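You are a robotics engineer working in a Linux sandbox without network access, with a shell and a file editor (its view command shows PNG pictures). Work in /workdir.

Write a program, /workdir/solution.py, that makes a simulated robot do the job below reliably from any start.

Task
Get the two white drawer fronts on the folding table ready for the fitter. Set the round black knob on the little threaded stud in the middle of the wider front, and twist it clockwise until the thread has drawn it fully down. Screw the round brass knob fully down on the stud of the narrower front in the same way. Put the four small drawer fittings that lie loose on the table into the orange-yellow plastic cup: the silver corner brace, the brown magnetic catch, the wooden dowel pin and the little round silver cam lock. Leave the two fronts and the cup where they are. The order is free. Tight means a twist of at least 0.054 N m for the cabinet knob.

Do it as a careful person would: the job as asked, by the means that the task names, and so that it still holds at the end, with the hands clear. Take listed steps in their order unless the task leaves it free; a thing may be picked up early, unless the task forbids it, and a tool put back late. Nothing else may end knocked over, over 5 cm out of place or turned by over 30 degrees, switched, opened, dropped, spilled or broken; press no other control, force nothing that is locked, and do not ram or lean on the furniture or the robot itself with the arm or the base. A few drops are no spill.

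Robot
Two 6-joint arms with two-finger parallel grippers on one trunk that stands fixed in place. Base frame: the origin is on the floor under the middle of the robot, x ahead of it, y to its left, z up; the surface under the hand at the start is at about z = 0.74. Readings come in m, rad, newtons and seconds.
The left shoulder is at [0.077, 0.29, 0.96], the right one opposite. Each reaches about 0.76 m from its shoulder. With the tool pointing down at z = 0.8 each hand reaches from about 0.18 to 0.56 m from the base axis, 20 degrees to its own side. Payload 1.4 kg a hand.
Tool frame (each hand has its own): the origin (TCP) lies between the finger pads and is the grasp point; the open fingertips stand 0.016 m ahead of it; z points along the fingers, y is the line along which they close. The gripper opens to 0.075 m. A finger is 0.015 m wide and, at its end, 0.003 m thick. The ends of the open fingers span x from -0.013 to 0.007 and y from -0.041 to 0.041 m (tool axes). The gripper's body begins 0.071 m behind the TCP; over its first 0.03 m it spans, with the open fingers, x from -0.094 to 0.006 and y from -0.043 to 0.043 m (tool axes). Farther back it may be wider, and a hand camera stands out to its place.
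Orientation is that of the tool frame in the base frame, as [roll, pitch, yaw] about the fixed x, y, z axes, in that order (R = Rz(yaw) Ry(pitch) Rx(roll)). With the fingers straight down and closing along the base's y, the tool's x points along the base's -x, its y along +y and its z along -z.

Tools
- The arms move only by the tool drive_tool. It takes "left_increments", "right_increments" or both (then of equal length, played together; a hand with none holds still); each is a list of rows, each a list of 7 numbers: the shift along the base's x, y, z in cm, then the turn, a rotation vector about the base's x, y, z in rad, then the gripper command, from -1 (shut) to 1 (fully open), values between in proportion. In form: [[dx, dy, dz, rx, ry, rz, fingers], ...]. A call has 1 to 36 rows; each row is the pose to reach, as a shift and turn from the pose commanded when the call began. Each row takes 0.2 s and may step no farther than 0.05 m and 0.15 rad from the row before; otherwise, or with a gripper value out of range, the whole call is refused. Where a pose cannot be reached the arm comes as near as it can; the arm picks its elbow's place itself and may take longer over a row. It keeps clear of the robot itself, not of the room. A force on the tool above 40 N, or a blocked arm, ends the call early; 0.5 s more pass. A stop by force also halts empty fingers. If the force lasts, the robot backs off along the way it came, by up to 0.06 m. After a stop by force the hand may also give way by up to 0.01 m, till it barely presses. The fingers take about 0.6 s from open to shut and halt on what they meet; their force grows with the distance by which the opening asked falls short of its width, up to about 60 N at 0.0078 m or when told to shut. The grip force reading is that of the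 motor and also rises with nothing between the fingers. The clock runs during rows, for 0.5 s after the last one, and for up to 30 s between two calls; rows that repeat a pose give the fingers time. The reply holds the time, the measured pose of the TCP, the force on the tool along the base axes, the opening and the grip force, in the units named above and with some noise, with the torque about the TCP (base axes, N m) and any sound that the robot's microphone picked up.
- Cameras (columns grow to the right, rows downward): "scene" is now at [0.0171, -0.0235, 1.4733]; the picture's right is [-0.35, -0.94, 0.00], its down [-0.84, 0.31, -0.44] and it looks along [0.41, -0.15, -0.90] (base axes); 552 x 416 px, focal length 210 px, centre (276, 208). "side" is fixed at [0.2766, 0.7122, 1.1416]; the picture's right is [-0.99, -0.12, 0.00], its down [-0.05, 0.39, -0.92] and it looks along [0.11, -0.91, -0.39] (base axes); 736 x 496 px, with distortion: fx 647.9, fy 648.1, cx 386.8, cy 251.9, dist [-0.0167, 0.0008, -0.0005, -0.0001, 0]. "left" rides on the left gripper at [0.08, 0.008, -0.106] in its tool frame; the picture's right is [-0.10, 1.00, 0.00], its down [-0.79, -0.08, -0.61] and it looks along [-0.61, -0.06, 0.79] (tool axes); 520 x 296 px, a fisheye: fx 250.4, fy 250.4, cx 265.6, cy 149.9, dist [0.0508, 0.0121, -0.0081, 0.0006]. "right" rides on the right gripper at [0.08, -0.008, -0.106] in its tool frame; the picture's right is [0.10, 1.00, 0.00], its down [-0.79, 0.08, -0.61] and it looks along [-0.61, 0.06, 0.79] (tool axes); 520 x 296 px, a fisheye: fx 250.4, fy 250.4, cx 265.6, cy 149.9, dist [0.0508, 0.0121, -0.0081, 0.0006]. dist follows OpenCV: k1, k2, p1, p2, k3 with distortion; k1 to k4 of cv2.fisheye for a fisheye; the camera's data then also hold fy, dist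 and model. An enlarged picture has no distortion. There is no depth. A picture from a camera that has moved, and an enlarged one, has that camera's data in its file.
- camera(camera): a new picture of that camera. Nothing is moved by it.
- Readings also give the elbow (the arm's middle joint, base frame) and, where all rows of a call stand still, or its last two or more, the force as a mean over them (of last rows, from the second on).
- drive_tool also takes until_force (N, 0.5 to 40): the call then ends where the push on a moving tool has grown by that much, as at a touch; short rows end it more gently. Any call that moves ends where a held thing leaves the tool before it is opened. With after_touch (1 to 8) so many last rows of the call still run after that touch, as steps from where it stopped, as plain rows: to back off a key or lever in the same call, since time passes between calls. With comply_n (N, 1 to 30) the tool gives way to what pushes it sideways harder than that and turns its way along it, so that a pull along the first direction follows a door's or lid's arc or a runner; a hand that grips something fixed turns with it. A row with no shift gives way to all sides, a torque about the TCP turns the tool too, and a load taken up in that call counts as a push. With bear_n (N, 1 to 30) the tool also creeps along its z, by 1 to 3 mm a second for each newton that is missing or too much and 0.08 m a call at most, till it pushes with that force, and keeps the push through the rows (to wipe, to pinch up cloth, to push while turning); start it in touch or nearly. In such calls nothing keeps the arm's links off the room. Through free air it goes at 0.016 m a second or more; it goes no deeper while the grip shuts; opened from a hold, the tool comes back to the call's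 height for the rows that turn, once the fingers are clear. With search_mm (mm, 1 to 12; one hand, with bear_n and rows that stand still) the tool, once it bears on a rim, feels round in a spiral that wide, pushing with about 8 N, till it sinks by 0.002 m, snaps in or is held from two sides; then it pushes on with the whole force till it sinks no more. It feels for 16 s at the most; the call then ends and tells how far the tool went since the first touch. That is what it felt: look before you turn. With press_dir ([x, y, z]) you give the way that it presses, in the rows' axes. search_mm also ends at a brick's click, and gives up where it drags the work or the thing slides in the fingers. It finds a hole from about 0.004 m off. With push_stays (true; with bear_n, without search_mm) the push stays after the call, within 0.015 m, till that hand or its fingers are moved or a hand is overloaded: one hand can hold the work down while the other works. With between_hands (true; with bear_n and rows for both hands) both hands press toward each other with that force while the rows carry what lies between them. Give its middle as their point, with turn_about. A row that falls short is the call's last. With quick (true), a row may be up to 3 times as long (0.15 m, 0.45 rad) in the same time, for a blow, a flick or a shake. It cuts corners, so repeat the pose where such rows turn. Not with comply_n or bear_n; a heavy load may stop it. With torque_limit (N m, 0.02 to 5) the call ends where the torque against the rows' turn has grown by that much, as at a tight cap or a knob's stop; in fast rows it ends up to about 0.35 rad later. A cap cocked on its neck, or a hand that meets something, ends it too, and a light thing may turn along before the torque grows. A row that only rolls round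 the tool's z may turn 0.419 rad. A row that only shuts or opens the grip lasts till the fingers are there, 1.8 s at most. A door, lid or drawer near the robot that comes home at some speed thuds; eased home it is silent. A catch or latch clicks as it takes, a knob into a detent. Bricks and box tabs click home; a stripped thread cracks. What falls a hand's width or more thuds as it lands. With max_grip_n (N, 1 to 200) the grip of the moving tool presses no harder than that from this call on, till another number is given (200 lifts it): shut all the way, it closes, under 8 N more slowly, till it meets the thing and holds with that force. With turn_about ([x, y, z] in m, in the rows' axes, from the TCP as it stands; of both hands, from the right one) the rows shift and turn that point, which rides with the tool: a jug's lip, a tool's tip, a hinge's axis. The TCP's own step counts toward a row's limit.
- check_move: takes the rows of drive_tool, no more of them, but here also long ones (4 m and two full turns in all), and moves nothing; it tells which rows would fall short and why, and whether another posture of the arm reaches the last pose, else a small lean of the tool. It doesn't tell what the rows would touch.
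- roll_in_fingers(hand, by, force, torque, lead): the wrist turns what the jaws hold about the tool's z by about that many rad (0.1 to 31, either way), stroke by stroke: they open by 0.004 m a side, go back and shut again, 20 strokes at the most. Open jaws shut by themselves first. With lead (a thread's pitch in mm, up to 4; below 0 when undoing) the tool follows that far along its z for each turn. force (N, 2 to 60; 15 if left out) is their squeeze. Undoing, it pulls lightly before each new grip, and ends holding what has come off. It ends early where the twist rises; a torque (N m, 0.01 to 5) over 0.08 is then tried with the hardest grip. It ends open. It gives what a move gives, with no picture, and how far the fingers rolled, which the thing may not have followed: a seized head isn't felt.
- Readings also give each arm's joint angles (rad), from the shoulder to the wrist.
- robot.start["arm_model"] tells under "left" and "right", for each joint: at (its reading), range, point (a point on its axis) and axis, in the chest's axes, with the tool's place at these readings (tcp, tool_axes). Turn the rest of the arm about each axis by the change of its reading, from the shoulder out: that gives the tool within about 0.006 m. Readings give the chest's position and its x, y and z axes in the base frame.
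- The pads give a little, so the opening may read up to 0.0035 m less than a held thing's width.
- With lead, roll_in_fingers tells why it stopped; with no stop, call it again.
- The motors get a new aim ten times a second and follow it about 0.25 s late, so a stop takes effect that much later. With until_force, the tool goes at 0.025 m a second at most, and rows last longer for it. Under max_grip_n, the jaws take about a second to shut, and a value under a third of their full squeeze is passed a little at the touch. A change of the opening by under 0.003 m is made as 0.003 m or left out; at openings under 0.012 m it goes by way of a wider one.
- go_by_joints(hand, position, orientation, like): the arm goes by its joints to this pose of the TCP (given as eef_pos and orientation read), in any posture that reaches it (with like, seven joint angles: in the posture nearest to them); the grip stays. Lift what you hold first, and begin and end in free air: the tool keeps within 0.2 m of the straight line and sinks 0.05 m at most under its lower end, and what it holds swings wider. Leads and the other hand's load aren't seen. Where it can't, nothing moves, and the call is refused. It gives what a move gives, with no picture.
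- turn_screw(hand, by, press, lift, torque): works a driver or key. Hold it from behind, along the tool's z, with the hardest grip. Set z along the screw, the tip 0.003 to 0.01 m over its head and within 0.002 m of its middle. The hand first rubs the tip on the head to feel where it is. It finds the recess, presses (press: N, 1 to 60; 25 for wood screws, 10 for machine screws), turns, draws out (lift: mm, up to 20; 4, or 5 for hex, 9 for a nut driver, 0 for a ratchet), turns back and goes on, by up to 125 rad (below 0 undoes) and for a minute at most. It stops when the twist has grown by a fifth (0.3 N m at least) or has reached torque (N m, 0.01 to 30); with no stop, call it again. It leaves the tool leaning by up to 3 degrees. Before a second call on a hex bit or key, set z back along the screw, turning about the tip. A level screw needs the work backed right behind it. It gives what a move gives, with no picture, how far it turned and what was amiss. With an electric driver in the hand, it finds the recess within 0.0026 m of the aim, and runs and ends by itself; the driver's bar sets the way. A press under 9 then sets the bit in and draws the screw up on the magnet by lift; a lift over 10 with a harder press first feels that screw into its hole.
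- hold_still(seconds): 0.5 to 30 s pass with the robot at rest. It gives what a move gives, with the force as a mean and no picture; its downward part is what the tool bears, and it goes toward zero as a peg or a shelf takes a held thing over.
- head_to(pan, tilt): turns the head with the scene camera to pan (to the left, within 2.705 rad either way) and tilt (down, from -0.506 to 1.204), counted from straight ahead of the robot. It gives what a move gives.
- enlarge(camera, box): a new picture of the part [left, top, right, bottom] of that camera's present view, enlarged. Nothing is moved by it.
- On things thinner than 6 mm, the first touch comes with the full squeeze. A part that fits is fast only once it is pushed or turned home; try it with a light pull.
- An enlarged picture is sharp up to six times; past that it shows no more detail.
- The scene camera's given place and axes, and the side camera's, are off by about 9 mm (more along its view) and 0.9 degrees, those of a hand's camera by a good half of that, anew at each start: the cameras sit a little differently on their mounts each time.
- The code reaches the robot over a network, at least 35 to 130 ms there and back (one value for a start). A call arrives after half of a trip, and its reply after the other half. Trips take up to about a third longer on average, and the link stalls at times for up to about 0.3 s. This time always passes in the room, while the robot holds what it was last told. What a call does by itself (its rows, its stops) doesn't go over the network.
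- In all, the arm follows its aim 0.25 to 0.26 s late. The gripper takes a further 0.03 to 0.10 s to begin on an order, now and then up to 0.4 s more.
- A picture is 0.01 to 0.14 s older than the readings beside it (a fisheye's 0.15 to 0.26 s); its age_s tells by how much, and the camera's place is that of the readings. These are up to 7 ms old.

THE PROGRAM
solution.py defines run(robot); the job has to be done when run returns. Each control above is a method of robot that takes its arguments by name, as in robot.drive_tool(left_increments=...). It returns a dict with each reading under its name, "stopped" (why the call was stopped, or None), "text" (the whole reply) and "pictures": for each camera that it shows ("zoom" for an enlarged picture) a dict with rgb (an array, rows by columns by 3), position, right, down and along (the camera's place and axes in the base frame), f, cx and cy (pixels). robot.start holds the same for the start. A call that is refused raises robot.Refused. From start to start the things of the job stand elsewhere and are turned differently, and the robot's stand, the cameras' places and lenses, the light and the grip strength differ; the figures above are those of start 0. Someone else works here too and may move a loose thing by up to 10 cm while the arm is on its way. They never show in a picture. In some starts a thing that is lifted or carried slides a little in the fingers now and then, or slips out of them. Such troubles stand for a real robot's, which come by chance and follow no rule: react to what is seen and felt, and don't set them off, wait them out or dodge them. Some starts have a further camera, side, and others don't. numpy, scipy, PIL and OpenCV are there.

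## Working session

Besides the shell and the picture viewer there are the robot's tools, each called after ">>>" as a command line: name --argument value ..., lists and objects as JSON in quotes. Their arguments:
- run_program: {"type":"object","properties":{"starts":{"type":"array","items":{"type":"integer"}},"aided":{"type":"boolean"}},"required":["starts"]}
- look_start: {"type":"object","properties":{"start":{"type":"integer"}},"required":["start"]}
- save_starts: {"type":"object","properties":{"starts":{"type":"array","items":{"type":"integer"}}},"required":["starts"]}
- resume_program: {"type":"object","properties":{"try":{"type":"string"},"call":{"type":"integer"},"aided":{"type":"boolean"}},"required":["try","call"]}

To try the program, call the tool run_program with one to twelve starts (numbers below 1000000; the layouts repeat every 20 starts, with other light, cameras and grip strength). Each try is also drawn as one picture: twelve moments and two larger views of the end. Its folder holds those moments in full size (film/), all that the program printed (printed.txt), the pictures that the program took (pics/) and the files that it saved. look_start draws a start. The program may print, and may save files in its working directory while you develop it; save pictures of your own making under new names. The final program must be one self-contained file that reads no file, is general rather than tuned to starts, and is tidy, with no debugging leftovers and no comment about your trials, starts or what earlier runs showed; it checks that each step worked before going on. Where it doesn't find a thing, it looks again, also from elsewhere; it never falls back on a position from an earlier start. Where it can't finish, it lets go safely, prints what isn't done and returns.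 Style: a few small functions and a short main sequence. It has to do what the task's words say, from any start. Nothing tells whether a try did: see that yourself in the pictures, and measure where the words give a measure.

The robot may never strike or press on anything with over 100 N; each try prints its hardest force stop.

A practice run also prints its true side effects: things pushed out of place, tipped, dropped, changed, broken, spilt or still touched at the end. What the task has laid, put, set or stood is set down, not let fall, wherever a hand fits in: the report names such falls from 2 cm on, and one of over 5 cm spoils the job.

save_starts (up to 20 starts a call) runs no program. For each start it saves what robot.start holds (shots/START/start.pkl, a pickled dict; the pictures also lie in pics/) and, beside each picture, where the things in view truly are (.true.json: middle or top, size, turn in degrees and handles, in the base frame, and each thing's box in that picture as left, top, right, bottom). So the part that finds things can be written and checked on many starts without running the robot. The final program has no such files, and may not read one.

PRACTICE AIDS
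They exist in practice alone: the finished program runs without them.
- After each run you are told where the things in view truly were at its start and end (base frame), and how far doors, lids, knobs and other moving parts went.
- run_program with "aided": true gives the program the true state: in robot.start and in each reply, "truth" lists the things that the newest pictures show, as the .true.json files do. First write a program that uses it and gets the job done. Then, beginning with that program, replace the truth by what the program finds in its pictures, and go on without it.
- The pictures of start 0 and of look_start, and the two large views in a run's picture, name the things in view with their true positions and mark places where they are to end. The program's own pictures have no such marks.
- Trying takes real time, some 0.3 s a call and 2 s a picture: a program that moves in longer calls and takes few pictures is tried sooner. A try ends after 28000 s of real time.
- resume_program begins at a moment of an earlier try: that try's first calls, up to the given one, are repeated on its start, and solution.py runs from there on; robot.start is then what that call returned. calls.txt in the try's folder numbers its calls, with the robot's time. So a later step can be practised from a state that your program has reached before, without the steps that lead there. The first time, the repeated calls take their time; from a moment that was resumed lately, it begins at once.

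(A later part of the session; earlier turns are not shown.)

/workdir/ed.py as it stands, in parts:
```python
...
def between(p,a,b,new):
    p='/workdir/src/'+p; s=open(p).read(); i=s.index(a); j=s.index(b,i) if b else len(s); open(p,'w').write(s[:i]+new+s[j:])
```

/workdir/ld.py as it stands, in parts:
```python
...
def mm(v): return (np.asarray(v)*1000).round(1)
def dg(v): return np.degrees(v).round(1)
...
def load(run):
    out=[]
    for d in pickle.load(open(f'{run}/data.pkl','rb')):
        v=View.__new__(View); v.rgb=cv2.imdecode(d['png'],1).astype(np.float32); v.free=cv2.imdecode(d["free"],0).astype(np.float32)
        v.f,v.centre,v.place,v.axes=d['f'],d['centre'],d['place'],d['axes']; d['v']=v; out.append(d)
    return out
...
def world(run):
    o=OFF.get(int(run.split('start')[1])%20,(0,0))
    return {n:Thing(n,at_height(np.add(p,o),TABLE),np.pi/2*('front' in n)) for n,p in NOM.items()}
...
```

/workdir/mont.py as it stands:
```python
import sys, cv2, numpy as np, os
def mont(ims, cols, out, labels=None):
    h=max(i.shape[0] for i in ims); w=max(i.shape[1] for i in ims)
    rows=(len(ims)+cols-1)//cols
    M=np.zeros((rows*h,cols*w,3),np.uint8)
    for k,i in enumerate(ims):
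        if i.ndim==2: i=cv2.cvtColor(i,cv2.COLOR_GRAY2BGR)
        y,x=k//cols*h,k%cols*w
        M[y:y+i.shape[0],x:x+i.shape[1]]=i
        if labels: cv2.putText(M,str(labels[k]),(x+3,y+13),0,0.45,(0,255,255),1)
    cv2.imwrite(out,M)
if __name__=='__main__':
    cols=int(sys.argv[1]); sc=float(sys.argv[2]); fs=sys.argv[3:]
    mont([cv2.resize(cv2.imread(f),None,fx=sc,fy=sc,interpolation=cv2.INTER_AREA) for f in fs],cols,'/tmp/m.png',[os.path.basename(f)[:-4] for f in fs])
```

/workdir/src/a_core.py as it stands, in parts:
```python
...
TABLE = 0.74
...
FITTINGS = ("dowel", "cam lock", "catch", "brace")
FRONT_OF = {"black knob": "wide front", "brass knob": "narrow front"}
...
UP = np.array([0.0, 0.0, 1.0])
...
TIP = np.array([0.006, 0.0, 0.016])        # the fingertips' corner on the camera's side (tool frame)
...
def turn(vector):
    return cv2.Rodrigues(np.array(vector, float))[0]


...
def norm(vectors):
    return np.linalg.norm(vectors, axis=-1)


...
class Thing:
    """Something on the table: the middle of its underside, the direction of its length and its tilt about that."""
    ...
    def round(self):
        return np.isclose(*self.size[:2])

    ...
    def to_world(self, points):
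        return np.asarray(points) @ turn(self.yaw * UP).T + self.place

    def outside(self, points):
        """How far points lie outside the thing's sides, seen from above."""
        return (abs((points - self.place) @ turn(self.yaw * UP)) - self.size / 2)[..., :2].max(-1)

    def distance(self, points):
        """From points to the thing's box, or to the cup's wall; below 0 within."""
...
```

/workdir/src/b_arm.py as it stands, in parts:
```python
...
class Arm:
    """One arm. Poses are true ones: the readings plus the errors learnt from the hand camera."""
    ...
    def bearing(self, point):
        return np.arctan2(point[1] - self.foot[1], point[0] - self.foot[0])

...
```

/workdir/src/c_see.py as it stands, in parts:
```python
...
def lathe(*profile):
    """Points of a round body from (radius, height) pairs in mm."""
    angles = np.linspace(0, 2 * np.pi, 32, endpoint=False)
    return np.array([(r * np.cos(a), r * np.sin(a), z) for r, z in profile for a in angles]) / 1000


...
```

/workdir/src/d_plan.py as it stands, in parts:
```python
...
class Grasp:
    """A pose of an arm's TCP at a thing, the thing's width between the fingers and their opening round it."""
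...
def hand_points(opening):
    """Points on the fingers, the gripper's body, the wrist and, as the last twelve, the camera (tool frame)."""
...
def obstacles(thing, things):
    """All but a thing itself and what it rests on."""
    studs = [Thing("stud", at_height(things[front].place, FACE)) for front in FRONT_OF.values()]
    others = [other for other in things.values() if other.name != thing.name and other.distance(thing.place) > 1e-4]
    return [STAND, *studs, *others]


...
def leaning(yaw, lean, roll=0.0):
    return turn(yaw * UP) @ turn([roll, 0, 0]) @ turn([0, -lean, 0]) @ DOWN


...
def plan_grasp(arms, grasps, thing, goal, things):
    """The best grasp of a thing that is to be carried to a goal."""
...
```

```bash
cd /workdir && cat src/e_job.py
```

```text
# ---------------------------------------------------------------- the steps

def calibrate(arm, fronts):
    """Learn the arm's errors from views of both fronts, and the first time the camera's mount."""
    front, other = sorted(fronts, key=lambda front: norm(front.place - arm.foot))
    middle = at_height(front.place, FACE)
    short = middle + 0.14 * at_height(arm.foot - middle, 0)
    arm.errors, arm.doubt = np.zeros(len(DOUBT)), DOUBT
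    arm.grip(FULL_OPENING)
    arm.travel(short + 0.16 * UP, arm.facing(middle, 0, 0.25))
    arm.learn_errors(front)
    if not arm.knows_mount:
        across = front.yaw + np.pi / 2 + np.pi * np.round((arm.bearing(middle) - front.yaw) / np.pi - 0.5)
        axes = turn(across * UP) @ DOWN
        arm.move(middle - axes @ [-0.04, 0, 0.055], axes)
        arm.learn_mount()
        log('mount', arm.side, mm(arm.mount))  #dev
        arm.doubt = DOUBT
    for height, swing, lean in ((0.11, 0.8, 0), (0.11, -0.8, 0), (0.1, 0, 0), (0.16, 0, 0.45)):
        arm.travel(short + height * UP, arm.facing(middle, swing, lean))
        arm.learn_errors(front, reach=24)
    arm.overlook(other.place)
    arm.learn_errors(other, (0.003, 0.03))
    arm.knows_mount = arm.calibrated = True


def touch_down(arm, tcp, axes, deepest):
    """Sink to a pose and on till the hand is held up. Gives how far above the pose that is."""
    for depth in np.arange(0.001, deepest, 0.003):
        arm.move(tcp - depth * UP, axes, stride=0.003)
        height = arm.pose()[0][2] - tcp[2]
        state(arm, f'  down {mm(depth)} {mm(height)}')  #dev
        if height + depth > 0.0017:
            arm.bear(0.002 - height - depth)
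            return height
    raise Trouble("the hand has touched nothing")


def holds(grasp):
    return grasp.width - 0.005 < grasp.arm.read("width") < grasp.width + 0.002


def check_held(grasp):
    if not holds(grasp):
        raise Trouble("it is not in the fingers")


def close_on(grasp):
    grasp.arm.grip(0, max_grip_n=GRIP_FORCE)
    state(grasp.arm, '  gripped')  #dev
    check_held(grasp)


def let_go(arm, room):
    arm.load = None
    arm.grip(min(arm.read("width") + room, FULL_OPENING))


def pick_low(grasp):
    """Take a thing with the fingertips on what it lies on."""
    arm = grasp.arm
    arm.grip(grasp.opening)
    for height, go in ((HOVER, arm.travel), (0.03, arm.move)):
        go(grasp.tcp + height * UP, grasp.axes)
        view = arm.look(LOOK_BOX)
        keep(grasp.thing.name, view, arm.robot)  #dev
        grasp.adjust_to(spot(view, grasp.thing))
    arm.settle(grasp.tcp + 0.016 * UP, grasp.axes, within=0.0015)
    height = touch_down(arm, grasp.tcp, grasp.axes, 0.016)
    if height > 0.014:
        raise Trouble("the fingertips do not get down beside it")
    sight = grasp.thing.middle - view.place
    grasp.adjust_to(replace(grasp.thing, place=grasp.thing.place + sight * height / sight[2]))
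    log('  touch', mm(height), 'lean', dg(np.arccos(-grasp.axes[2, 2])), 'off', mm(grasp.tcp - arm.pose()[0]))  #dev
    if norm(grasp.tcp - arm.pose()[0]) > 0.0035:
        arm.move(grasp.tcp + 0.008 * UP, grasp.axes)
        touch_down(arm, grasp.tcp, grasp.axes, 0.008)
    close_on(grasp)


def set_down(grasp):
    """Put what the hand holds down at a pose, and let it go."""
    arm = grasp.arm
    arm.rise()
    arm.travel(grasp.tcp + HOVER * UP, grasp.axes)
    arm.move(grasp.tcp + 0.025 * UP, grasp.axes)
    touch_down(arm, grasp.tcp, grasp.axes, 0.016)
    let_go(arm, 0.016)
    arm.move(grasp.tcp + 0.04 * UP, grasp.axes)
    arm.rise()


def lower(arm, z):
    """Sink in short steps to a height, or till the hand or its load rests on something."""
    height, stalls = arm.pose()[0][2] - z, 0
    while stalls < 5 and height > 0.002 + 0.005 * stalls:
        arm.bear(0.004)
        before, height = height, arm.pose()[0][2] - z
        stalls = stalls + 1 if before - height < 0.001 else 0
        state(arm, f'  in cup {mm(arm.pose()[0] - arm.goal)}')  #dev


def put_in_cup(job, name):
    cup = job.things["cup"]
    grasp = job.take(job.look_at(name), job.arms, fitting_grasps, cup)
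    arm = grasp.arm
    release = plan_release(grasp, cup, job.fronts)
    back = 0.1 * max(np.arccos(-release.axes[2, 2]) - 0.3, 0) * unit(arm.foot - release.tcp)
    arm.travel(arm.above(release.tcp + back, release.axes), release.axes)
    view = arm.look()
    keep('cup', view, arm.robot)  #dev
    check_held(grasp)
    place, _ = fit_round(view, spot(view, cup, 0.04, 0.25), np.eye(3), (0.01, 0.01, 0.006, 0, 0))
    release = plan_release(grasp, Thing("cup", place), job.fronts)
    log('  release lean', dg(np.arccos(-release.axes[2, 2])), 'low', mm((release.tcp + grasp.held() @ release.axes.T)[:, 2].min() - place[2]), 'cup', mm(place), mm(cup.place), 'room', mm(abs(Thing('cup', place).distance(release.tcp + hand_points(grasp.width + RELEASE_ROOM) @ release.axes.T)).min()))  #dev
    arm.move(release.tcp + CUP_ENTRY * UP, release.axes)
    arm.settle(release.tcp + 0.045 * UP, release.axes, within=0.002)
    arm.goal = release.tcp  #dev
    lower(arm, release.tcp[2])
    if (arm.pose()[0] + grasp.held() @ release.axes.T)[:, 2].min() > place[2] + 0.045:
        raise Trouble("the hand does not get into the cup")
    arm.look(); tell(arm.robot, place, '  ')  #dev
    let_go(arm, RELEASE_ROOM)
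    arm.move(release.tcp + CUP_ENTRY * UP, release.axes)
    arm.rise()
    del job.things[name]


def see_knob(arm, knob, reach=0.006):
    """A standing knob just under the hand."""
    view = arm.look(NEAR_BOX)
    keep(knob.name, view, arm.robot)  #dev
    foot, _ = fit_round(view, spot(view, knob, reach), np.eye(3), (0.005, 0.005, 0.004, 0.008, 0.008))
    if foot[2] < knob.place[2] - 0.011:
        raise Trouble("it does not stand on its foot")
    return Thing(knob.name, foot)


def pick_knob(grasp):
    """Take a standing knob by its head, on the tool's axis."""
    arm = grasp.arm
    arm.grip(grasp.opening)
    arm.travel(grasp.tcp + HOVER * UP, grasp.axes)
    grasp.adjust_to(spot(arm.look(LOOK_BOX), grasp.thing))
    arm.move(grasp.tcp + 0.02 * UP, grasp.axes)
    grasp.adjust_to(see_knob(arm, grasp.thing))
    arm.settle(grasp.tcp, grasp.axes)
    grasp.adjust_to(see_knob(arm, grasp.thing))
    if norm((grasp.tcp - arm.pose()[0]) * [1, 1, 0.4]) > 0.0012:
        arm.settle(grasp.tcp, grasp.axes)
    close_on(grasp)


def fetch(job, name, screwer):
    """The knob, standing near the screwing arm; one that has fallen over or lies too far is stood on its front."""
    front = job.things[FRONT_OF[name]]
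    for arms in (job.arms, *[[screwer]] * 5):
        knob = job.look_at(name)
        if not knob.tilt and norm((knob.place - screwer.foot)[:2]) < 0.475:
            return knob
        grasp = job.take(knob, arms, fetching_grasps, front)
        grasp.arm.overlook(front.place)
        landing = plan_landing(grasp, grasp.arm.learn_errors(front, LOOSE), screwer, job.things)
        log('  landing', mm(landing.thing.place), dg(landing.thing.tilt), 'z', dg(landing.axes[:2, 2]))  #dev
        check_held(grasp)
        set_down(landing)
        grasp.arm.look(); tell(job.robot, landing.thing.place, '  landed')  #dev
        job.things[name] = landing.thing
    raise Trouble("it does not get to stand")


def twist(arm, pivot, angle, lead=LEAD, step=0.08, **options):
    """Turn the hand about an upright axis, clockwise if the angle is above 0. Gives how far it has turned."""
    tcp, axes = arm.pose()
    angles = angle * np.append(np.linspace(0, 1, int(abs(angle) / step) + 2)[1:], 1)
    arm.follow(arm.path_through([(pivot + turn(-a * UP) @ (tcp - pivot) - a * lead * UP, turn(-a * UP) @ axes)
                                 for a in angles]), **options)
    short = turn_vector(arm.pose()[1] @ axes.T @ turn(angle * UP))[2]
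    return angle - (short if short > -1 else short + 2 * np.pi)


def held_knob(grasp, view):
    """The foot and the upright axis of the knob in the fingers."""
    check_held(grasp)
    tcp, axes = grasp.arm.pose()
    knob = spot(view, Thing(grasp.thing.name, tcp + axes @ [0, 0, KNOB_GRIP]), 0.007)
    foot, knob_axes = fit_round(view, knob, axes @ DOWN, (0.004, 0.002, 0.004, 0.015, 0.1))
    log('  in hand', mm((foot - tcp) @ axes), dg((axes.T @ knob_axes)[:2, 2]), 'tcp', mm(tcp))  #dev
    return foot, knob_axes[:, 2]


def set_on_stud(grasp, front, swing):
    """Stand the held knob upright on its stud. Gives the stud's place."""
    arm, above = grasp.arm, at_height(front.place, FACE + 0.075)
    arm.travel(above, arm.facing(above, swing))
    stud = arm.learn_errors(front, LOOSE).place + front.size * UP
    arm.settle(stud + 0.062 * UP, arm.facing(stud, swing), within=0.001)
    view = arm.look(NEAR_BOX)
    keep('stud', view, arm.robot, pose=arm.pose())  #dev
    tell(arm.robot, stud, f'  stud {mm(stud)}')  #dev
    stud = spot(view, Thing("stud", stud), 0.004, 0.2).place
    foot, upright = held_knob(grasp, view)
    for _ in range(5):
        tcp, axes = arm.pose()
        righting = turn(np.cross(upright, UP))
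        tcp, axes = stud + STUD_HEIGHT * UP + righting @ (tcp - foot), righting @ axes
        arm.settle(tcp + 0.005 * UP, axes, within=0.0005)
        foot, upright = held_knob(grasp, arm.look(NEAR_BOX))
        tell(arm.robot, stud, f'  over {mm(foot - stud)}')  #dev
        if norm((foot - stud)[:2]) < 0.0015:
            touch_down(arm, tcp, axes, 0.008)
            check_held(grasp)
            return stud
    raise Trouble("the knob does not stay over the stud")


def see_on_stud(arm, name, front):
    """The front, the foot of the knob on its stud and the gap between them."""
    front = arm.learn_errors(front, LOOSE)
    foot = see_knob(arm, Thing(name, at_height(front.place, FACE + STUD_HEIGHT / 2)), 0.012).place
    gap = foot[2] - front.place[2] - front.size[2]
    tell(arm.robot, foot, f'  gap {mm(gap)} foot {mm(foot)} front {mm(front.place)} {dg(front.yaw)}')  #dev
    return Thing(front.name, at_height(foot, TABLE), front.yaw), foot, gap


def swing_back(arm, swing):
    """Let the knob go and swing the hand back round it."""
    arm.grip(KNOB_OPENING)
    tcp, axes = arm.pose()
    back = arm.facing(tcp).T @ axes
    twist(arm, tcp, np.arctan2(-back[1, 0], back[0, 0]) - swing, lead=0, step=0.12)


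def tighten(arm, front, foot, room):
    """Turn in small steps till the front turns along or the fingers slip: either takes well over the twist asked.

    Gives whether the knob is tight, and how far the hand has turned."""
    before, turned, torques = arm.learn_errors(front, LOOSE).yaw, 0.0, [0.0] * 8
    for _ in range(int(room / FINE_TURN)):
        turned += twist(arm, foot, FINE_TURN)
        along = before - arm.learn_errors(front, LOOSE).yaw
        torques.append(arm.read("wrist_torque")[2])
        tell(arm.robot, foot, f'    fine {turned:.2f} along {dg(along)} T {arm.read("wrist_torque")} F {arm.read("force")}')  #dev
        if along > (0.022 if torques[-1] > 0.18 else 0.04) or torques[-1] > MOST_TORQUE:
            return True, turned
    return np.median(torques[-8:]) > SLIP_TORQUE, turned


def run_down(job, arm, name, swings):
    """Turn the knob on its stud, stroke by stroke, till it is seated and tight."""
    front, stroke = job.things[FRONT_OF[name]], swings[0] - swings[1] - 0.05
    for _ in range(int(18 / stroke) + 2):
        swing_back(arm, swings[0])
        front, foot, gap = see_on_stud(arm, name, front)
        log('  to turn', round(job.to_turn[name], 2), round(gap / LEAD, 2))  #dev
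        if gap < job.to_turn[name] * LEAD - 0.0035:
            del job.to_turn[name]
            raise Trouble("the thread has not taken")
        to_turn = np.clip(job.to_turn[name], gap / LEAD - 1.8, gap / LEAD + 1.5)
        grasp = Grasp(arm, Thing(name, foot), foot + KNOB_GRIP * UP, arm.facing(foot, swings[0]), KNOB_WIDTH, KNOB_OPENING)
        arm.settle(grasp.tcp, grasp.axes, within=0.0007)
        close_on(grasp)
        arm.bear(PRESS)
        turned = twist(arm, foot, min(stroke, to_turn - 0.15), torque_limit=0.05) if to_turn > 0.25 else 0
        job.to_turn[name], tight = to_turn - turned, False
        state(arm, f'  stroke {turned:.2f}')  #dev
        if turned < stroke - 0.1 and job.to_turn[name] < 1.5:
            tight, turned = tighten(arm, front, foot, min(stroke - turned, 1.0))
            job.to_turn[name] -= turned
        arm.bear(-PRESS)
        if tight:
            arm.grip(KNOB_OPENING)
            front, _, gap = see_on_stud(arm, name, front)
            if gap < 0.003:
                return
    raise Trouble("the knob does not get tight")


def screw_on(job, name):
    front = job.things[FRONT_OF[name]]
    stud = at_height(front.place, FACE)
    arm = min(job.arms, key=lambda arm: norm(stud - arm.foot))
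    if name in job.to_turn and norm((job.things[name].place - stud)[:2]) < 0.02:
        swings = swing_range(job.ready(arm), stud)
        arm.grip(KNOB_OPENING)
        for height, go in ((0.1, arm.travel), (0.055, arm.move)):
            go(stud + height * UP, arm.facing(stud, swings[0]))
    else:
        grasp, swings = job.take(fetch(job, name, arm), [arm], screwing_grasps, front), swing_range(arm, stud)
        log('  swings', swings)  #dev
        stud = set_on_stud(grasp, front, swings[0])
        arm.bear(PRESS)
        arm.load, job.things[name], job.to_turn[name] = None, Thing(name, stud), STUD_HEIGHT / LEAD
        arm.look(NEAR_BOX); tell(arm.robot, stud, '  pressed'); state(arm, '  pressed')  #dev
        job.to_turn[name] -= twist(arm, stud, swings[0] - swings[1] - 0.1)
        arm.look(NEAR_BOX); tell(arm.robot, stud, '  turned'); state(arm, '  turned')  #dev
        arm.bear(-PRESS)
    run_down(job, arm, name, swings)
    arm.rise()


def withdraw(arm):
    """Put back what the hand still holds, open it and take it out of the way."""
    with suppress(Trouble, arm.robot.Refused):
        if arm.load and holds(arm.load):
            set_down(arm.load)
    with suppress(Trouble, arm.robot.Refused):
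        let_go(arm, 0.016)
        arm.park()
    arm.calibrated = False


class Job:
    """What is known of the table, and what is left to do."""

    def __init__(self, robot):
        self.robot, self.arms = robot, [Arm(robot, "left"), Arm(robot, "right")]
        self.to_do, self.failures = [*FITTINGS, *FRONT_OF], Counter()
        self.things, self.fronts, self.first_views = {}, [], []
        self.lifted, self.missed = [], []  # things as they lay when they were taken, or tried in vain
        self.to_turn = {}                  # for each knob on its stud, how far it should still turn

    def at_hand(self):
        """What is in sight and not done, in order; what has failed twice waits for the others."""
        names = [name for name in (*FITTINGS, *FRONT_OF) if name in self.things and name in (*FITTINGS, *self.to_do)]
        return sorted((name for name in names if self.failures[name] < TRIES), key=lambda name: self.failures[name] // 2)

    def missing(self):
        return [name for name in self.to_do if name not in self.things and self.failures[name] < TRIES]

    def ready(self, arm):
        """Get the other arm out of the way, and this one calibrated."""
        for other in self.arms:
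            if other is not arm:
                other.park()
        if not arm.calibrated:
            calibrate(arm, self.fronts)
        return arm

    def look_at(self, name):
        """A thing as last seen or, if it has been handled and so may have fallen, as a hand camera shows it now."""
        thing = self.things[name]
        if not self.failures[name] and all(other.name != name for other in self.lifted):
            return thing
        arm = self.ready(min(self.arms, key=lambda arm: norm(thing.place - arm.foot)))
        arm.overlook(thing.place, CRUISE)
        view = mute_fronts(arm.look(LOOK_BOX), self.fronts)
        keep('look ' + name, view, self.robot)  #dev
        found = [pair for tilt in postures(name) for pair in candidates([view], name, [thing.place], 0.04, 1, tilt)]
        log('  look', name, [(round(s, 2), *mm(t.place).round().astype(int).tolist(), round(np.degrees(t.yaw)), round(np.degrees(t.tilt))) for s, t in found]); tell(self.robot, thing.place, '   ')  #dev
        score, seen = max(found, key=lambda pair: pair[0], default=(0, thing))
        if score < 0.33:
            self.missed.append(thing)
            raise Trouble("it is not where it was")
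        if score > 0.55:
            self.missed = [other for other in self.missed if other.name != name]
        return resting(view, seen, self.fronts)

    def take(self, thing, arms, grasps, goal):
        """Pick a thing up, with the arm and the grasp that best take it to a goal. Gives the grasp."""
        grasp = plan_grasp(arms, grasps, thing, goal.place, self.things)
        if not grasp.arm.calibrated:
            self.ready(grasp.arm)
            return self.take(thing, arms, grasps, goal)
        log('  grasp', grasp.arm.side, mm(grasp.tcp), 'z', dg(grasp.axes[:2, 2]), 'y', dg(grasp.axes[:, 1]), mm(grasp.opening), 'tilt', dg(thing.tilt))  #dev
        self.ready(grasp.arm)
        self.missed.append(thing)
        (pick_knob if grasps is screwing_grasps else pick_low)(grasp)
        self.lifted.append(self.missed.pop())
        grasp.arm.load = grasp
        grasp.arm.rise()
        check_held(grasp)
        return grasp

    def doubt(self, thing):
        """What tells against a match: it was tried in vain, or it was there before the real thing was moved."""
        def here(others):
            return [other for other in others if other.name == thing.name and norm(other.place - thing.place) < 0.03]

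        moved = thing.tilt or any(other.name == thing.name for other in self.lifted)
        if moved and not here(self.lifted + self.missed):
            return max(refine(self.first_views, thing, 0.008, yaw_step(thing))[0] - 0.3, 0)
        return 0.12 * len(here(self.missed))

    def search(self, views, names, spots):
        """Add the named things that these views show to the known ones, the clearest first."""
        found = []
        for name in names:
            may_have_fallen = name in self.to_do and self.failures[name]
            for tilt in postures(name) if may_have_fallen else [0]:
                for score, thing in candidates(views, name, spots, 0.05, 8, tilt):
                    view = best_view(views, thing.place)
                    thing = resting(view, thing, self.fronts)
                    near = any(norm((thing.place - arm.foot)[:2]) < 0.7 for arm in self.arms)
                    if name == "cup" or near and not in_cup(view, thing, self.things["cup"]):
                        found.append((score - self.doubt(thing), thing))
        for score, thing in sorted(found, key=lambda pair: -pair[0]):
            least = 0.42 - 0.035 * min(self.failures[thing.name], 2)
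            least = least if thing.name in self.to_do else SURE_SCORES.get(thing.name, 0.42)
            if score > least and all(other.distance(thing.middle) > 0.004 for other in self.things.values()):
                self.things.setdefault(thing.name, thing)
        for name in names: log('  found', name, [(round(s, 2), *mm(t.place).round().astype(int).tolist(), round(np.degrees(t.yaw)), *([f't{np.degrees(t.tilt):.0f}'] if t.tilt else []), *('*' if t is self.things.get(name) else '')) for s, t in sorted(found, key=lambda p: -p[0]) if t.name == name][:4])  #dev

    def survey(self, pan):
        """Find with the head camera what is on the table, and so also that the fittings done have left it."""
        for arm in self.arms:
            arm.park()
        self.fronts, tiles, middle = head_views(self.robot, pan)
        self.things, self.first_views = {front.name: front for front in self.fronts}, self.first_views or tiles
        spots = grid(middle, 0.09, (7, 9))
        self.search(tiles, ["cup"], spots)
        if "cup" not in self.things:
            raise Trouble("the cup is not in sight")
        self.search(tiles, [*FITTINGS, *FRONT_OF], spots)
        for name in self.to_turn:
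            self.things.setdefault(name, Thing(name, at_height(self.things[FRONT_OF[name]].place, FACE)))

    def look_closer(self):
        """Look for what is missing with the hand cameras: where it was last taken, round the cup and the fronts.

        What is not found so is to be looked at once more where it was last tried."""
        lost = {thing.name: thing for thing in self.lifted if thing.name in self.missing()}
        for thing, arm in product((*lost.values(), self.things["cup"], *self.fronts), self.arms):
            if self.missing() and abs(arm.bearing(thing.place)) < 1.1:
                self.ready(arm).overlook(thing.place)
                view = mute_fronts(arm.look(), self.fronts)
                keep('closer', view, arm.robot)  #dev
                self.search([view], self.missing(), grid(thing.place, 0.09, (5, 5)))
        self.things.update({thing.name: thing for thing in self.missed if thing.name in self.missing()})
        self.failures.update(self.missing())


def run(robot):
    robot = Spy(robot); t0 = time.time()  #dev
    job = Job(robot)
    for pan in (0, 0, 0.15, -0.15) * 4:
        name = "survey"
        try:
            job.survey(pan)
            job.look_closer()
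            if not job.at_hand() and not job.missing():
                break
            for name in job.at_hand():
                log('==', name, robot.n, round(time.time() - t0), max(a.reading['time'] for a in job.arms))  #dev
                (put_in_cup if name in FITTINGS else screw_on)(job, name)
                job.to_do = [other for other in job.to_do if other != name]
        except (Trouble, robot.Refused) as trouble:
            print(f"{name}: {trouble}")
            log('TROUBLE', name, trouble, robot.n)  #dev
            job.failures[name] += 1
            for arm in job.arms:
                withdraw(arm)
        finally:  #dev
            dump(robot)  #dev
    for arm in job.arms:
        withdraw(arm)
    print(f"Not done: {', '.join(job.to_do)}." if job.to_do else "Done.")
    log('END', job.to_do, round(time.time() - t0))  #dev
```

```bash
cd /workdir && cat src/dev_log.py src/dev_drop2.py t_x.py t_plan.py ld.py ed.py sh.sh
```

```text
import pickle, time
np.set_printoptions(suppress=True,linewidth=200,precision=4)
_F=open('dev.txt','w')
def log(*a): print(*a,file=_F,flush=True)
def mm(v): return (np.asarray(v)*1000).round(1)
def dg(v): return np.degrees(v).round(1)
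class Spy:
    def __init__(s,r):
        s.r=r; s.start=r.start; s.Refused=r.Refused; s.truth={}; s.n=0; s.note(r.start)
    def note(s,o):
        s.seen=o.get('truth') or []
        for t in s.seen: s.truth[t['name']]=t
    def __getattr__(s,k):
        def f(**kw):
            o=getattr(s.r,k)(**kw); s.n+=1; s.note(o)
            if o.get('stopped'): log('   #',s.n,k,'STOP',o['stopped'][:110])
            extra={a:b for a,b in o.items() if not a.startswith(('left','right','chest','head')) and a not in('stopped','text','time','truth','pictures','taken') and k!='enlarge' and not a.startswith('stopped')}
            if extra: log('   #',s.n,k,extra)
            return o
        return f
def tell(robot,near,tag=''):
    log(tag,'#',robot.n,[(t['name'][:6],t['centre'],t['yaw'],t['tilt'],t['foot_top_z'][0]) for t in robot.seen if norm(np.array(t['centre'][:2])-near[:2])<0.04])
def state(arm,tag):
    p,R=arm.pose(); log(tag,'#',arm.robot.n,'t',arm.reading['time'],'tcp',mm(p),'z',dg(R[:2,2]),'j6',arm.read('joint angles')[6],'F',arm.read('force'),'T',arm.read('wrist_torque'),'w',arm.read('width'),arm.read('gripper_force'))
DATA=[]
def keep(tag,v,robot,**more):
    if tag=='calib': return
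    DATA.append(dict(tag=tag,n=robot.n,png=cv2.imencode('.jpg',v.rgb.astype(np.uint8),[cv2.IMWRITE_JPEG_QUALITY,97,cv2.IMWRITE_JPEG_SAMPLING_FACTOR,cv2.IMWRITE_JPEG_SAMPLING_FACTOR_444])[1],free=cv2.imencode('.png',(v.free>0).astype(np.uint8))[1],f=v.f,centre=v.centre,place=v.place,axes=v.axes,truth=robot.seen,known=dict(robot.truth),meta=getattr(v,'meta',None),**more))
def dump(robot):
    pickle.dump(DATA,open('data.pkl','wb')); pickle.dump({k:v for k,v in robot.start.items() if k!='pictures'},open('start.pkl','wb'))


_take=Job.take; _todrop=None
def take(self,thing,*a):
    global _todrop
    g=_take(self,thing,*a); name=thing.name; arm=g.arm; rng=np.random.default_rng(int(abs(arm.pose()[0][0])*1e6))
    if _todrop is None: _todrop={rng.choice(['cam lock','brace','brace','catch']),rng.choice(['black knob','brass knob'])}
    if name in _todrop:
        _todrop.discard(name)
        h=rng.uniform(0.025,0.06); arm.move(g.tcp+h*UP,turn(rng.normal(0,0.1,3))@g.axes); arm.load=None; arm.grip(0.07); self.robot.hold_still(seconds=2)
        raise Trouble(f'dropped for practice {h:.3f}')
    return g
Job.take=take
from ld import *
import types
D=load('runs/019_start156')
ims=[cv2.resize(bgr(d['v']),(420,int(420*d['v'].rgb.shape[0]/d['v'].rgb.shape[1]))) for d in D if d['tag'] in('dowel','cup','look dowel')][2:]
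ims+=[cv2.resize(cv2.imread(f'runs/019_start156/film/{n}.png'),(420,316)) for n in ('06_147s','07_173s','08_207s')]
ims.append(cv2.resize(bgr([d for d in D if d['tag']=='wide'][2]['v']),(420,316)))
mont(ims,4,'/tmp/m.png',['']*len(ims))
for d in D:
    if d['tag'] in('dowel','cup','look dowel'): print(d['n'],[(t['name'],t['centre'],t['tilt']) for t in d['truth'] if 'cup' in t['name'] or 'dowel' in t['name']])
r=types.SimpleNamespace(start=pickle.load(open('runs/019_start156/start.pkl','rb'))); arms=[Arm(r,'left'),Arm(r,'right')]
W=world('start16'); W['cup'].place[:2]=.510,-.108
k=W['dowel']=Thing('dowel',np.array([.475,-.048,TABLE]),np.radians(-3))
g=plan_grasp(arms,fitting_grasps,k,W['cup'].place,W)
pts=(g.tcp+np.outer([0,.02,.04],UP))[:,None]+hand_points(g.opening)@g.axes.T
print(g.arm.side,mm(g.tcp),dg(g.axes[:,2]),dg(g.axes[:,1]),g.opening,{o.name:mm(o.distance(pts).min(1)).tolist() for o in obstacles(k,W) if o.distance(pts).min()<.03})
from ld import *
import time,types,sys
r=types.SimpleNamespace(start=pickle.load(open('shots/0/start.pkl','rb'))); arms=[Arm(r,'left'),Arm(r,'right')]
def show(W,n):
    t=time.time(); oth=[x for k,x in W.items() if k!=n]+[STAND]
    try:
        g=plan_grasp(arms,fitting_grasps,W[n],W['cup'].place,W) if n in FITTINGS else plan_grasp([min(arms,key=lambda a:norm(a.foot-W[FRONT_OF[n]].place))],screwing_grasps,W[n],W[FRONT_OF[n]].place,W); c=clearance(g.tcp+hand_points(g.opening)@g.axes.T,oth)
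        s=f"{n:10} {g.arm.side:5} lean {np.degrees(np.arccos(-g.axes[2,2])):.0f} y {g.axes[:,1].round(2)} open {g.opening*1000:.0f} clr {c*1000:.0f}"
        if n in FITTINGS:
            p=plan_release(g,W['cup'],[W['wide front'],W['narrow front']]); pts=p.tcp+np.vstack([g.held(),hand_points(g.width+.01)])@p.axes.T
            c2=clearance(pts,[W['cup'],W['wide front'],W['narrow front']]); c=min(c,c2)
            s+=f" | lean {np.degrees(np.arccos(-p.axes[2,2])):.0f} low {(pts[:len(g.held()),2].min()-TABLE)*1000:.0f} clr {c2*1000:.0f}"
        else: s+=f" swings {swing_range(g.arm,at_height(W[FRONT_OF[n]].place,FACE))}"
    except Trouble as e: s=f'{n} {e}'; c=-1
    return c,s+f' {time.time()-t:.1f}s'
def corners(t):
    if t.name=='cup': return t.place+lathe((54,5))
    return t.to_world(np.array(list(product(np.linspace(-.5,.5,12),np.linspace(-.5,.5,8),(.3,))))*t.size)
if __name__=='__main__':
  for st in (0,11,16):
    W=world(f'start{st}'); print(st)
    for n in (*FITTINGS,*FRONT_OF): print(show(W,n)[1])
  rng=np.random.default_rng(1); N=bad=0
  while N<int(sys.argv[1]):
    st=rng.integers(20); W=world(f'start{st}'); m=rng.choice(list(W)); a=rng.uniform(0,7); W[m].place=W[m].place+rng.uniform(.05,.1)*np.array([np.cos(a),np.sin(a),0])
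    if any(o is not W[m] and (o.overlaps(W[m]) or W[m].overlaps(o) or o.distance(corners(W[m])).min()<.01 or W[m].distance(corners(o)).min()<.01) for o in W.values()) or corners(W[m])[:,0].min()<.19: continue
    N+=1
    todo=[m] if m in (*FITTINGS,*FRONT_OF) else ['brace','cam lock'] if m=='cup' else [k for k in FRONT_OF if FRONT_OF[k]==m]
    res=[show(W,n) for n in todo]; c,s=min(res)
    if c<0.004: bad+=c<0; print(st,m,mm(W[m].place)[:2],s)
  print(bad,N)
import pickle,glob,os
from mont import mont
for f in ('a_core','b_arm','c_see','d_plan'):
    if os.path.exists(f'/workdir/src/{f}.py'): exec(compile(open(f'/workdir/src/{f}.py').read(),f,'exec'))
def log(*a): pass
def keep(*a,**k): pass
def mm(v): return (np.asarray(v)*1000).round(1)
def dg(v): return np.degrees(v).round(1)
np.set_printoptions(suppress=True,precision=3,linewidth=200)
def load(run):
    out=[]
    for d in pickle.load(open(f'{run}/data.pkl','rb')):
        v=View.__new__(View); v.rgb=cv2.imdecode(d['png'],1).astype(np.float32); v.free=cv2.imdecode(d["free"],0).astype(np.float32)
        v.f,v.centre,v.place,v.axes=d['f'],d['centre'],d['place'],d['axes']; d['v']=v; out.append(d)
    return out
def bgr(v): return np.ascontiguousarray(np.clip(v.rgb if hasattr(v,'rgb') else v,0,255)[...,::-1].astype(np.uint8))
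def crop(v,P,r,size=130):
    u=v.pixels(P); k=r*v.f/norm(P-v.place); return cv2.resize(cv2.getRectSubPix(bgr(v),(int(2*k),int(2*k)),tuple(map(float,u))),(size,size),interpolation=cv2.INTER_CUBIC)
NOM={'wide front':(.41,-.16),'narrow front':(.4,.14),'cup':(.56,-.01),'catch':(.54,-.13),'brace':(.54,-.2),'dowel':(.53,.11),'cam lock':(.53,.18),'black knob':(.27,-.1),'brass knob':(.27,.08)}
OFF={11:(.1,.05),12:(.1,.05),4:(.05,-.1),14:(.05,-.1),16:(-.05,-.1),19:(-.05,-.1),1:(.05,.05),7:(0,-.1),10:(0,-.05),13:(.05,-.05),17:(.05,-.05),15:(.05,0)}
def world(run):
    o=OFF.get(int(run.split('start')[1])%20,(0,0))
    return {n:Thing(n,at_height(np.add(p,o),TABLE),np.pi/2*('front' in n)) for n,p in NOM.items()}
def tiles_of(run,D):
    if '/006_' in run:
        W=world(run); tw,_,_=fit_fronts(D[0]['v'],[W['wide front'],W['narrow front']],(0.02,0.03),(1e-4,1e-4),24)
        vs=[d['v'] for d in D[1:5]]
        for v in vs: v.nudge(tw)
        return vs
    return [d['v'] for d in D if d['tag']=='tile'][:4]
def tint_at(v,P,r=2):
    usual = np.median(tints(np.log(v.rgb[::8, ::8] + 10))[v.free[::8, ::8] > 0], 0)
    u=v.pixels(P).round().astype(int)
    return np.median(tints(np.log(v.rgb[u[1]-r:u[1]+r+1,u[0]-r:u[0]+r+1]+10)).reshape(-1,3),0)-usual
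def sub(p,a,b,n=1):
    p='/workdir/src/'+p; s=open(p).read()
    assert s.count(a)==n,(p,a,s.count(a))
    open(p,'w').write(s.replace(a,b))
def between(p,a,b,new):
    p='/workdir/src/'+p; s=open(p).read(); i=s.index(a); j=s.index(b,i) if b else len(s); open(p,'w').write(s[:i]+new+s[j:])
#!/bin/bash
# sh.sh run_start pattern(start) [lines]
grep -v "learn \|surprise\|settled\|  down \|in cup\|    fine\|stroke\|to turn\|^mount\|^fronts" runs/$1/dev.txt | awk -v p="$2" '$0~p{f=1} f' | head -${3:-60} | sed "s/'//g" | cut -c1-${4:-190}
```

```bash
cd /workdir && cat > t_near.py <<'EOF'
from ld import *
import time,types,sys
r=types.SimpleNamespace(start=pickle.load(open('shots/0/start.pkl','rb'))); arms=[Arm(r,'left'),Arm(r,'right')]
def corners(t):
    if t.name=='cup': return t.place+lathe((54,5))
    return t.to_world(np.array(list(product(np.linspace(-.5,.5,12),np.linspace(-.5,.5,8),(.3,))))*t.size)
def gap(a,b):
    if b.name=='cup': a,b=b,a
    if a.name=='cup': return (norm((corners(b)-a.place)[:,:2]).min()-0.054)
    return min(a.outside(corners(b)).min(),b.outside(corners(a)).min())
def show(W,n):
    t=time.time()
    try:
        g=plan_grasp(arms,fitting_grasps,W[n],W['cup'].place,W) if n in FITTINGS else plan_grasp([min(arms,key=lambda a:norm(a.foot-W[FRONT_OF[n]].place))],screwing_grasps,W[n],W[FRONT_OF[n]].place,W)
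        pts=(g.tcp+np.outer(np.linspace(0,.08,17),UP))[:,None]+hand_points(g.opening)@g.axes.T
        c,who=min((o.distance(pts).min(),o.name) for o in obstacles(W[n],W))
        tip=(g.tcp+g.axes@[0,0,.016]-W[n].place)@turn(W[n].yaw*UP)
        s=f"{n:10} {g.arm.side:5} z {dg(g.axes[:2,2])} y {g.axes[:,1].round(2)} at {mm(tip[:2])} open {g.opening*1000:.0f} clr {c*1000:.1f} {who}"
    except Trouble as e: s=f'{n} {e}'; c=-1
    return c,s+f' {time.time()-t:.1f}s'
if __name__=='__main__':
  W=world('start16'); W['cup'].place[:2]=.510,-.108; W['dowel']=Thing('dowel',np.array([.475,-.048,TABLE]),np.radians(-3)); print(show(W,'dowel')[1])
  rng=np.random.default_rng(int(sys.argv[2])); N=0; cs=[]
  while N<int(sys.argv[1]):
    st=rng.integers(20); W=world(f'start{st}'); m=rng.choice([*FITTINGS,*FITTINGS,'cup','cup',*FRONT_OF,*FRONT_OF.values()]); a=rng.uniform(0,7); W[m].place=W[m].place+rng.uniform(.05,.1)*np.array([np.cos(a),np.sin(a),0]); W[m].yaw+=rng.uniform(-.15,.15)
    g,who=min((gap(o,W[m]),o.name) for o in W.values() if o is not W[m])
    if g<0.002 or corners(W[m])[:,0].min()<.19: continue
    N+=1
    if g>0.035: cs.append(1); continue
    todo=[n for n in (*FITTINGS,*FRONT_OF) if n==m or gap(W[n],W[m])<.035]
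    if not todo: cs.append(1); continue
    res=[show(W,n) for n in todo]; c,s=min(res); cs.append(c)
    if c<0.005: print(st,m,mm(W[m].place)[:2],f'gap {g*1000:.0f} {who} |',s,flush=True)
  cs=np.array(cs); print([(k,int((cs<k/1000).sum())) for k in (-2,0,2,4,6)],N)
EOF
time python3 t_near.py 120 1
```

```text
dowel      right z [ 36.3 -10.6] y [ 0.05  0.98 -0.2 ] at [3.1 0.8] open 24 clr 0.2 cup 1.1s
19 cam lock [422.9  98.9] gap 5 narrow front | cam lock   left  z [0. 0.] y [0.11 0.99 0.  ] at [-1.  0.] open 29 clr 2.8 narrow front 1.7s
16 brass knob [271.5   5.7] gap 2 narrow front | brass knob left  z [0. 0.] y [0.05 1.   0.  ] at [0. 0.] open 60 clr 4.4 narrow front 0.1s
11 cam lock [571.7 213.4] gap 3 narrow front | cam lock   left  z [ 12.8 -13.3] y [ 0.16  0.97 -0.2 ] at [0.6 0.3] open 29 clr 0.9 narrow front 0.7s
19 catch [ 560.8 -177.9] gap 12 cup | catch      right z [0. 0.] y [ 1.   -0.04  0.  ] at [0. 1.] open 70 clr 3.7 cup 0.3s
9 cam lock [474.7 168.9] gap 7 narrow front | cam lock   left  z [0. 0.] y [-0.09  1.    0.  ] at [-1.  -0.2] open 41 clr 4.3 narrow front 0.2s
11 brass knob [419.6 152.9] gap 2 narrow front | brass knob left  z [0. 0.] y [0.09 1.   0.  ] at [0. 0.] open 60 clr 4.9 narrow front 0.0s
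2 dowel [602.1  57.3] gap 10 cup | dowel      left  z [ 12.7 -42.6] y [0.97 0.12 0.2 ] at [-0.9 -4. ] open 54 clr 1.7 cup 0.3s
9 cam lock [472.4 126.4] gap 4 narrow front | cam lock   left  z [0. 0.] y [-0.  1.  0.] at [-1.  -0.1] open 41 clr 4.4 narrow front 0.2s
11 catch [ 696.2 -112.6] gap 20 brace | catch      right z [38.8 11.6] y [-0.29  0.96  0.  ] at [3.4 0.9] open 42 clr -0.9 wide front 0.1s
4 dowel [670.  -30.3] gap 29 cup | dowel      right z [44.5  0.7] y [0.15 0.97 0.2 ] at [ 3.6 -1.9] open 24 clr -14.9 cup 0.1s
[(-2, 1), (0, 2), (2, 4), (4, 6), (6, 12)] 120
real	0m11.387s
user	0m11.379s
sys	0m0.050s
```

```bash
cd /workdir && cp -r src src_old7 && cat > /tmp/e1.py <<'EOF'
import sys; sys.path.insert(0,'/workdir')
from ed import *
between('d_plan.py','def fitting_grasps','def screwing_grasps','''def pinches(arm, part):
    """(cost, yaw of the hand, width between the fingers, place on the part) for the ways to pinch a fitting."""
    length, breadth, _ = part.size
    if part.round:
        return [(abs(swing) / 5, arm.bearing(part.place) + swing, breadth, (0, 0, 0)) for swing in np.linspace(-2, 2, 11)]
    aside = 0.006 * np.sin(part.tilt) * (part.name == "brace")
    if part.name == "brace":
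        width, stations = (0.012, (0.006, 0.014)) if part.tilt else (breadth, (-0.012, 0.012))
    else:
        width, stations = breadth, (0, -0.014, 0.014) if length > 0.03 else (0,)
    across = [(2 * abs(skew) + 0.7 * (station != stations[0]), part.yaw + flip + skew, width, (station, aside, 0))
              for flip, skew, station in product((0, np.pi), (0, -0.25, 0.25), stations)]
    return across + [(0.6, part.yaw + quarter, length, (0, aside, 0)) for quarter in (-np.pi / 2, np.pi / 2)]


def fitting_grasps(arm, part):
    """(cost, grasp) for the ways to take a fitting, with the fingertips on what it lies on."""
    for (cost, yaw, width, target), lean, roll, room in product(pinches(arm, part), np.radians(np.arange(-30, 51, 5)),
                                                                (0, -0.2, 0.2), (0.026, 0.014)):
        axes = leaning(yaw, lean, roll)
        corner = TIP - [0.014 * (lean < 0), 0, 0]
        tip = [0.006 * np.sin(lean) - np.copysign(0.007, lean) * np.cos(lean), 0, abs(roll) * (width + room + 0.006) / 2]
        yield (cost + max(lean, -2 * lean) + 2 * abs(roll) + 20 * (0.026 - room),
               Grasp(arm, part, part.to_world(target) + turn(yaw * UP) @ tip - axes @ corner, axes, width, width + room))


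''')
EOF
python3 /tmp/e1.py; time python3 t_near.py 120 1; time python3 t_near.py 400 2
```

```text
dowel      right z [ 32.3 -11. ] y [ 0.05  0.98 -0.2 ] at [-11.4   0.7] open 24 clr 8.6 cup 3.2s
19 cam lock [422.9  98.9] gap 5 narrow front | cam lock   left  z [0. 0.] y [0.11 0.99 0.  ] at [-1.  0.] open 29 clr 2.8 narrow front 2.5s
16 brass knob [271.5   5.7] gap 2 narrow front | brass knob left  z [0. 0.] y [0.05 1.   0.  ] at [0. 0.] open 60 clr 4.4 narrow front 0.1s
11 cam lock [571.7 213.4] gap 3 narrow front | cam lock   left  z [ 12.8 -13.3] y [ 0.16  0.97 -0.2 ] at [0.6 0.3] open 29 clr 0.9 narrow front 1.0s
19 catch [ 560.8 -177.9] gap 12 cup | catch      right z [0. 0.] y [ 1.   -0.04  0.  ] at [0. 1.] open 70 clr 3.7 cup 0.5s
9 cam lock [474.7 168.9] gap 7 narrow front | cam lock   left  z [0. 0.] y [-0.09  1.    0.  ] at [-1.  -0.2] open 41 clr 4.3 narrow front 0.3s
11 brass knob [419.6 152.9] gap 2 narrow front | brass knob left  z [0. 0.] y [0.09 1.   0.  ] at [0. 0.] open 60 clr 4.9 narrow front 0.0s
2 dowel [602.1  57.3] gap 10 cup | dowel      left  z [ 13.2 -22.7] y [-0.97 -0.12 -0.2 ] at [-0.7 -3.4] open 54 clr 1.3 cup 1.3s
9 cam lock [472.4 126.4] gap 4 narrow front | cam lock   left  z [0. 0.] y [-0.  1.  0.] at [-1.  -0.1] open 41 clr 4.4 narrow front 0.3s
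11 catch [ 696.2 -112.6] gap 20 brace | catch      right z [37.8  0.9] y [0.2  0.96 0.2 ] at [-11.2  -1.5] open 30 clr 3.6 brace 0.6s
4 dowel [670.  -30.3] gap 29 cup | dowel      right z [43.7  8.2] y [-0.34  0.92 -0.2 ] at [17.6  1.9] open 36 clr -7.1 cup 0.5s
[(-2, 1), (0, 1), (2, 3), (4, 6), (6, 12)] 120
dowel      right z [ 32.3 -11. ] y [ 0.05  0.98 -0.2 ] at [-11.4   0.7] open 24 clr 8.6 cup 3.2s
1 catch [ 587.  -175.1] gap 6 brace | catch      right z [10.  11.1] y [0.97 0.11 0.2 ] at [-0.3  2. ] open 58 clr 3.8 wide front 1.6s
12 brace [700.  -99.9] gap 18 catch | brace      right z [40.   6.4] y [-0.16  0.99  0.  ] at [-8.6  0.9] open 42 clr -0.9 wide front 0.4s
14 dowel [615. -35.] gap 15 cup | dowel      right z [37.7 -3.8] y [-0.13  0.97 -0.2 ] at [-10.9   0.8] open 24 clr 4.6 cup 0.9s
15 catch [627.4 -79.7] gap 8 cup | catch      right z [33.6 17.5] y [-0.24  0.95  0.2 ] at [3.2 0. ] open 30 clr 0.0 cup 1.1s
4 cam lock [521.2  25.4] gap 4 narrow front | cam lock   left  z [ 13.2 -12.9] y [ 0.13  0.97 -0.2 ] at [0.6 0.2] open 29 clr 0.9 narrow front 1.4s
11 dowel [625.5 213.7] gap 4 cam lock | cam lock   left  z [25.1 28.3] y [-0.86  0.46 -0.2 ] at [0.8 3.1] open 41 clr 1.4 dowel 0.6s
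6 catch [623.8 -77. ] gap 20 cup | catch      right z [27.3 20.5] y [-0.35  0.91  0.2 ] at [ 2.7 -0. ] open 30 clr 4.9 cup 0.9s
16 narrow front [300.8 117.6] gap 6 brass knob | brass knob left  z [0. 0.] y [0.49 0.87 0.  ] at [0. 0.] open 60 clr -1.8 stand 0.1s
14 brass knob [369.9   5.4] gap 4 narrow front | brass knob left  z [0. 0.] y [-0.14  0.99  0.  ] at [0. 0.] open 46 clr 4.1 narrow front 0.1s
3 cam lock [472.7 156.5] gap 4 narrow front | cam lock   left  z [0. 0.] y [-0.07  1.    0.  ] at [-1.  -0.2] open 29 clr 3.4 narrow front 1.6s
16 black knob [ 220.5 -256.8] gap 35 wide front | black knob right z [0. 0.] y [-0.26  0.97  0.  ] at [0. 0.] open 60 clr -1.8 stand 0.1s
11 brace [ 708.  -117.4] gap 26 catch | brace      right z [39.6  8.6] y [-0.21  0.98  0.  ] at [-8.6  0.9] open 42 clr -0.9 wide front 0.4s
5 cam lock [533.6  91.3] gap 6 dowel | cam lock   left  z [ -0.7 -14.8] y [ 1.   -0.04  0.  ] at [-0.  -0.6] open 41 clr 4.9 dowel 0.5s
18 dowel [542.1  50.3] gap 3 cup | dowel      left  z [  1.9 -24.1] y [-1.   -0.08  0.  ] at [ 0.  -3.4] open 66 clr 1.5 cup 1.5s
[(-2, 0), (0, 4), (2, 8), (4, 10), (6, 19)] 400
real	0m25.314s
user	0m25.121s
sys	0m0.072s

real	1m16.285s
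user	1m15.161s
sys	0m0.078s
```

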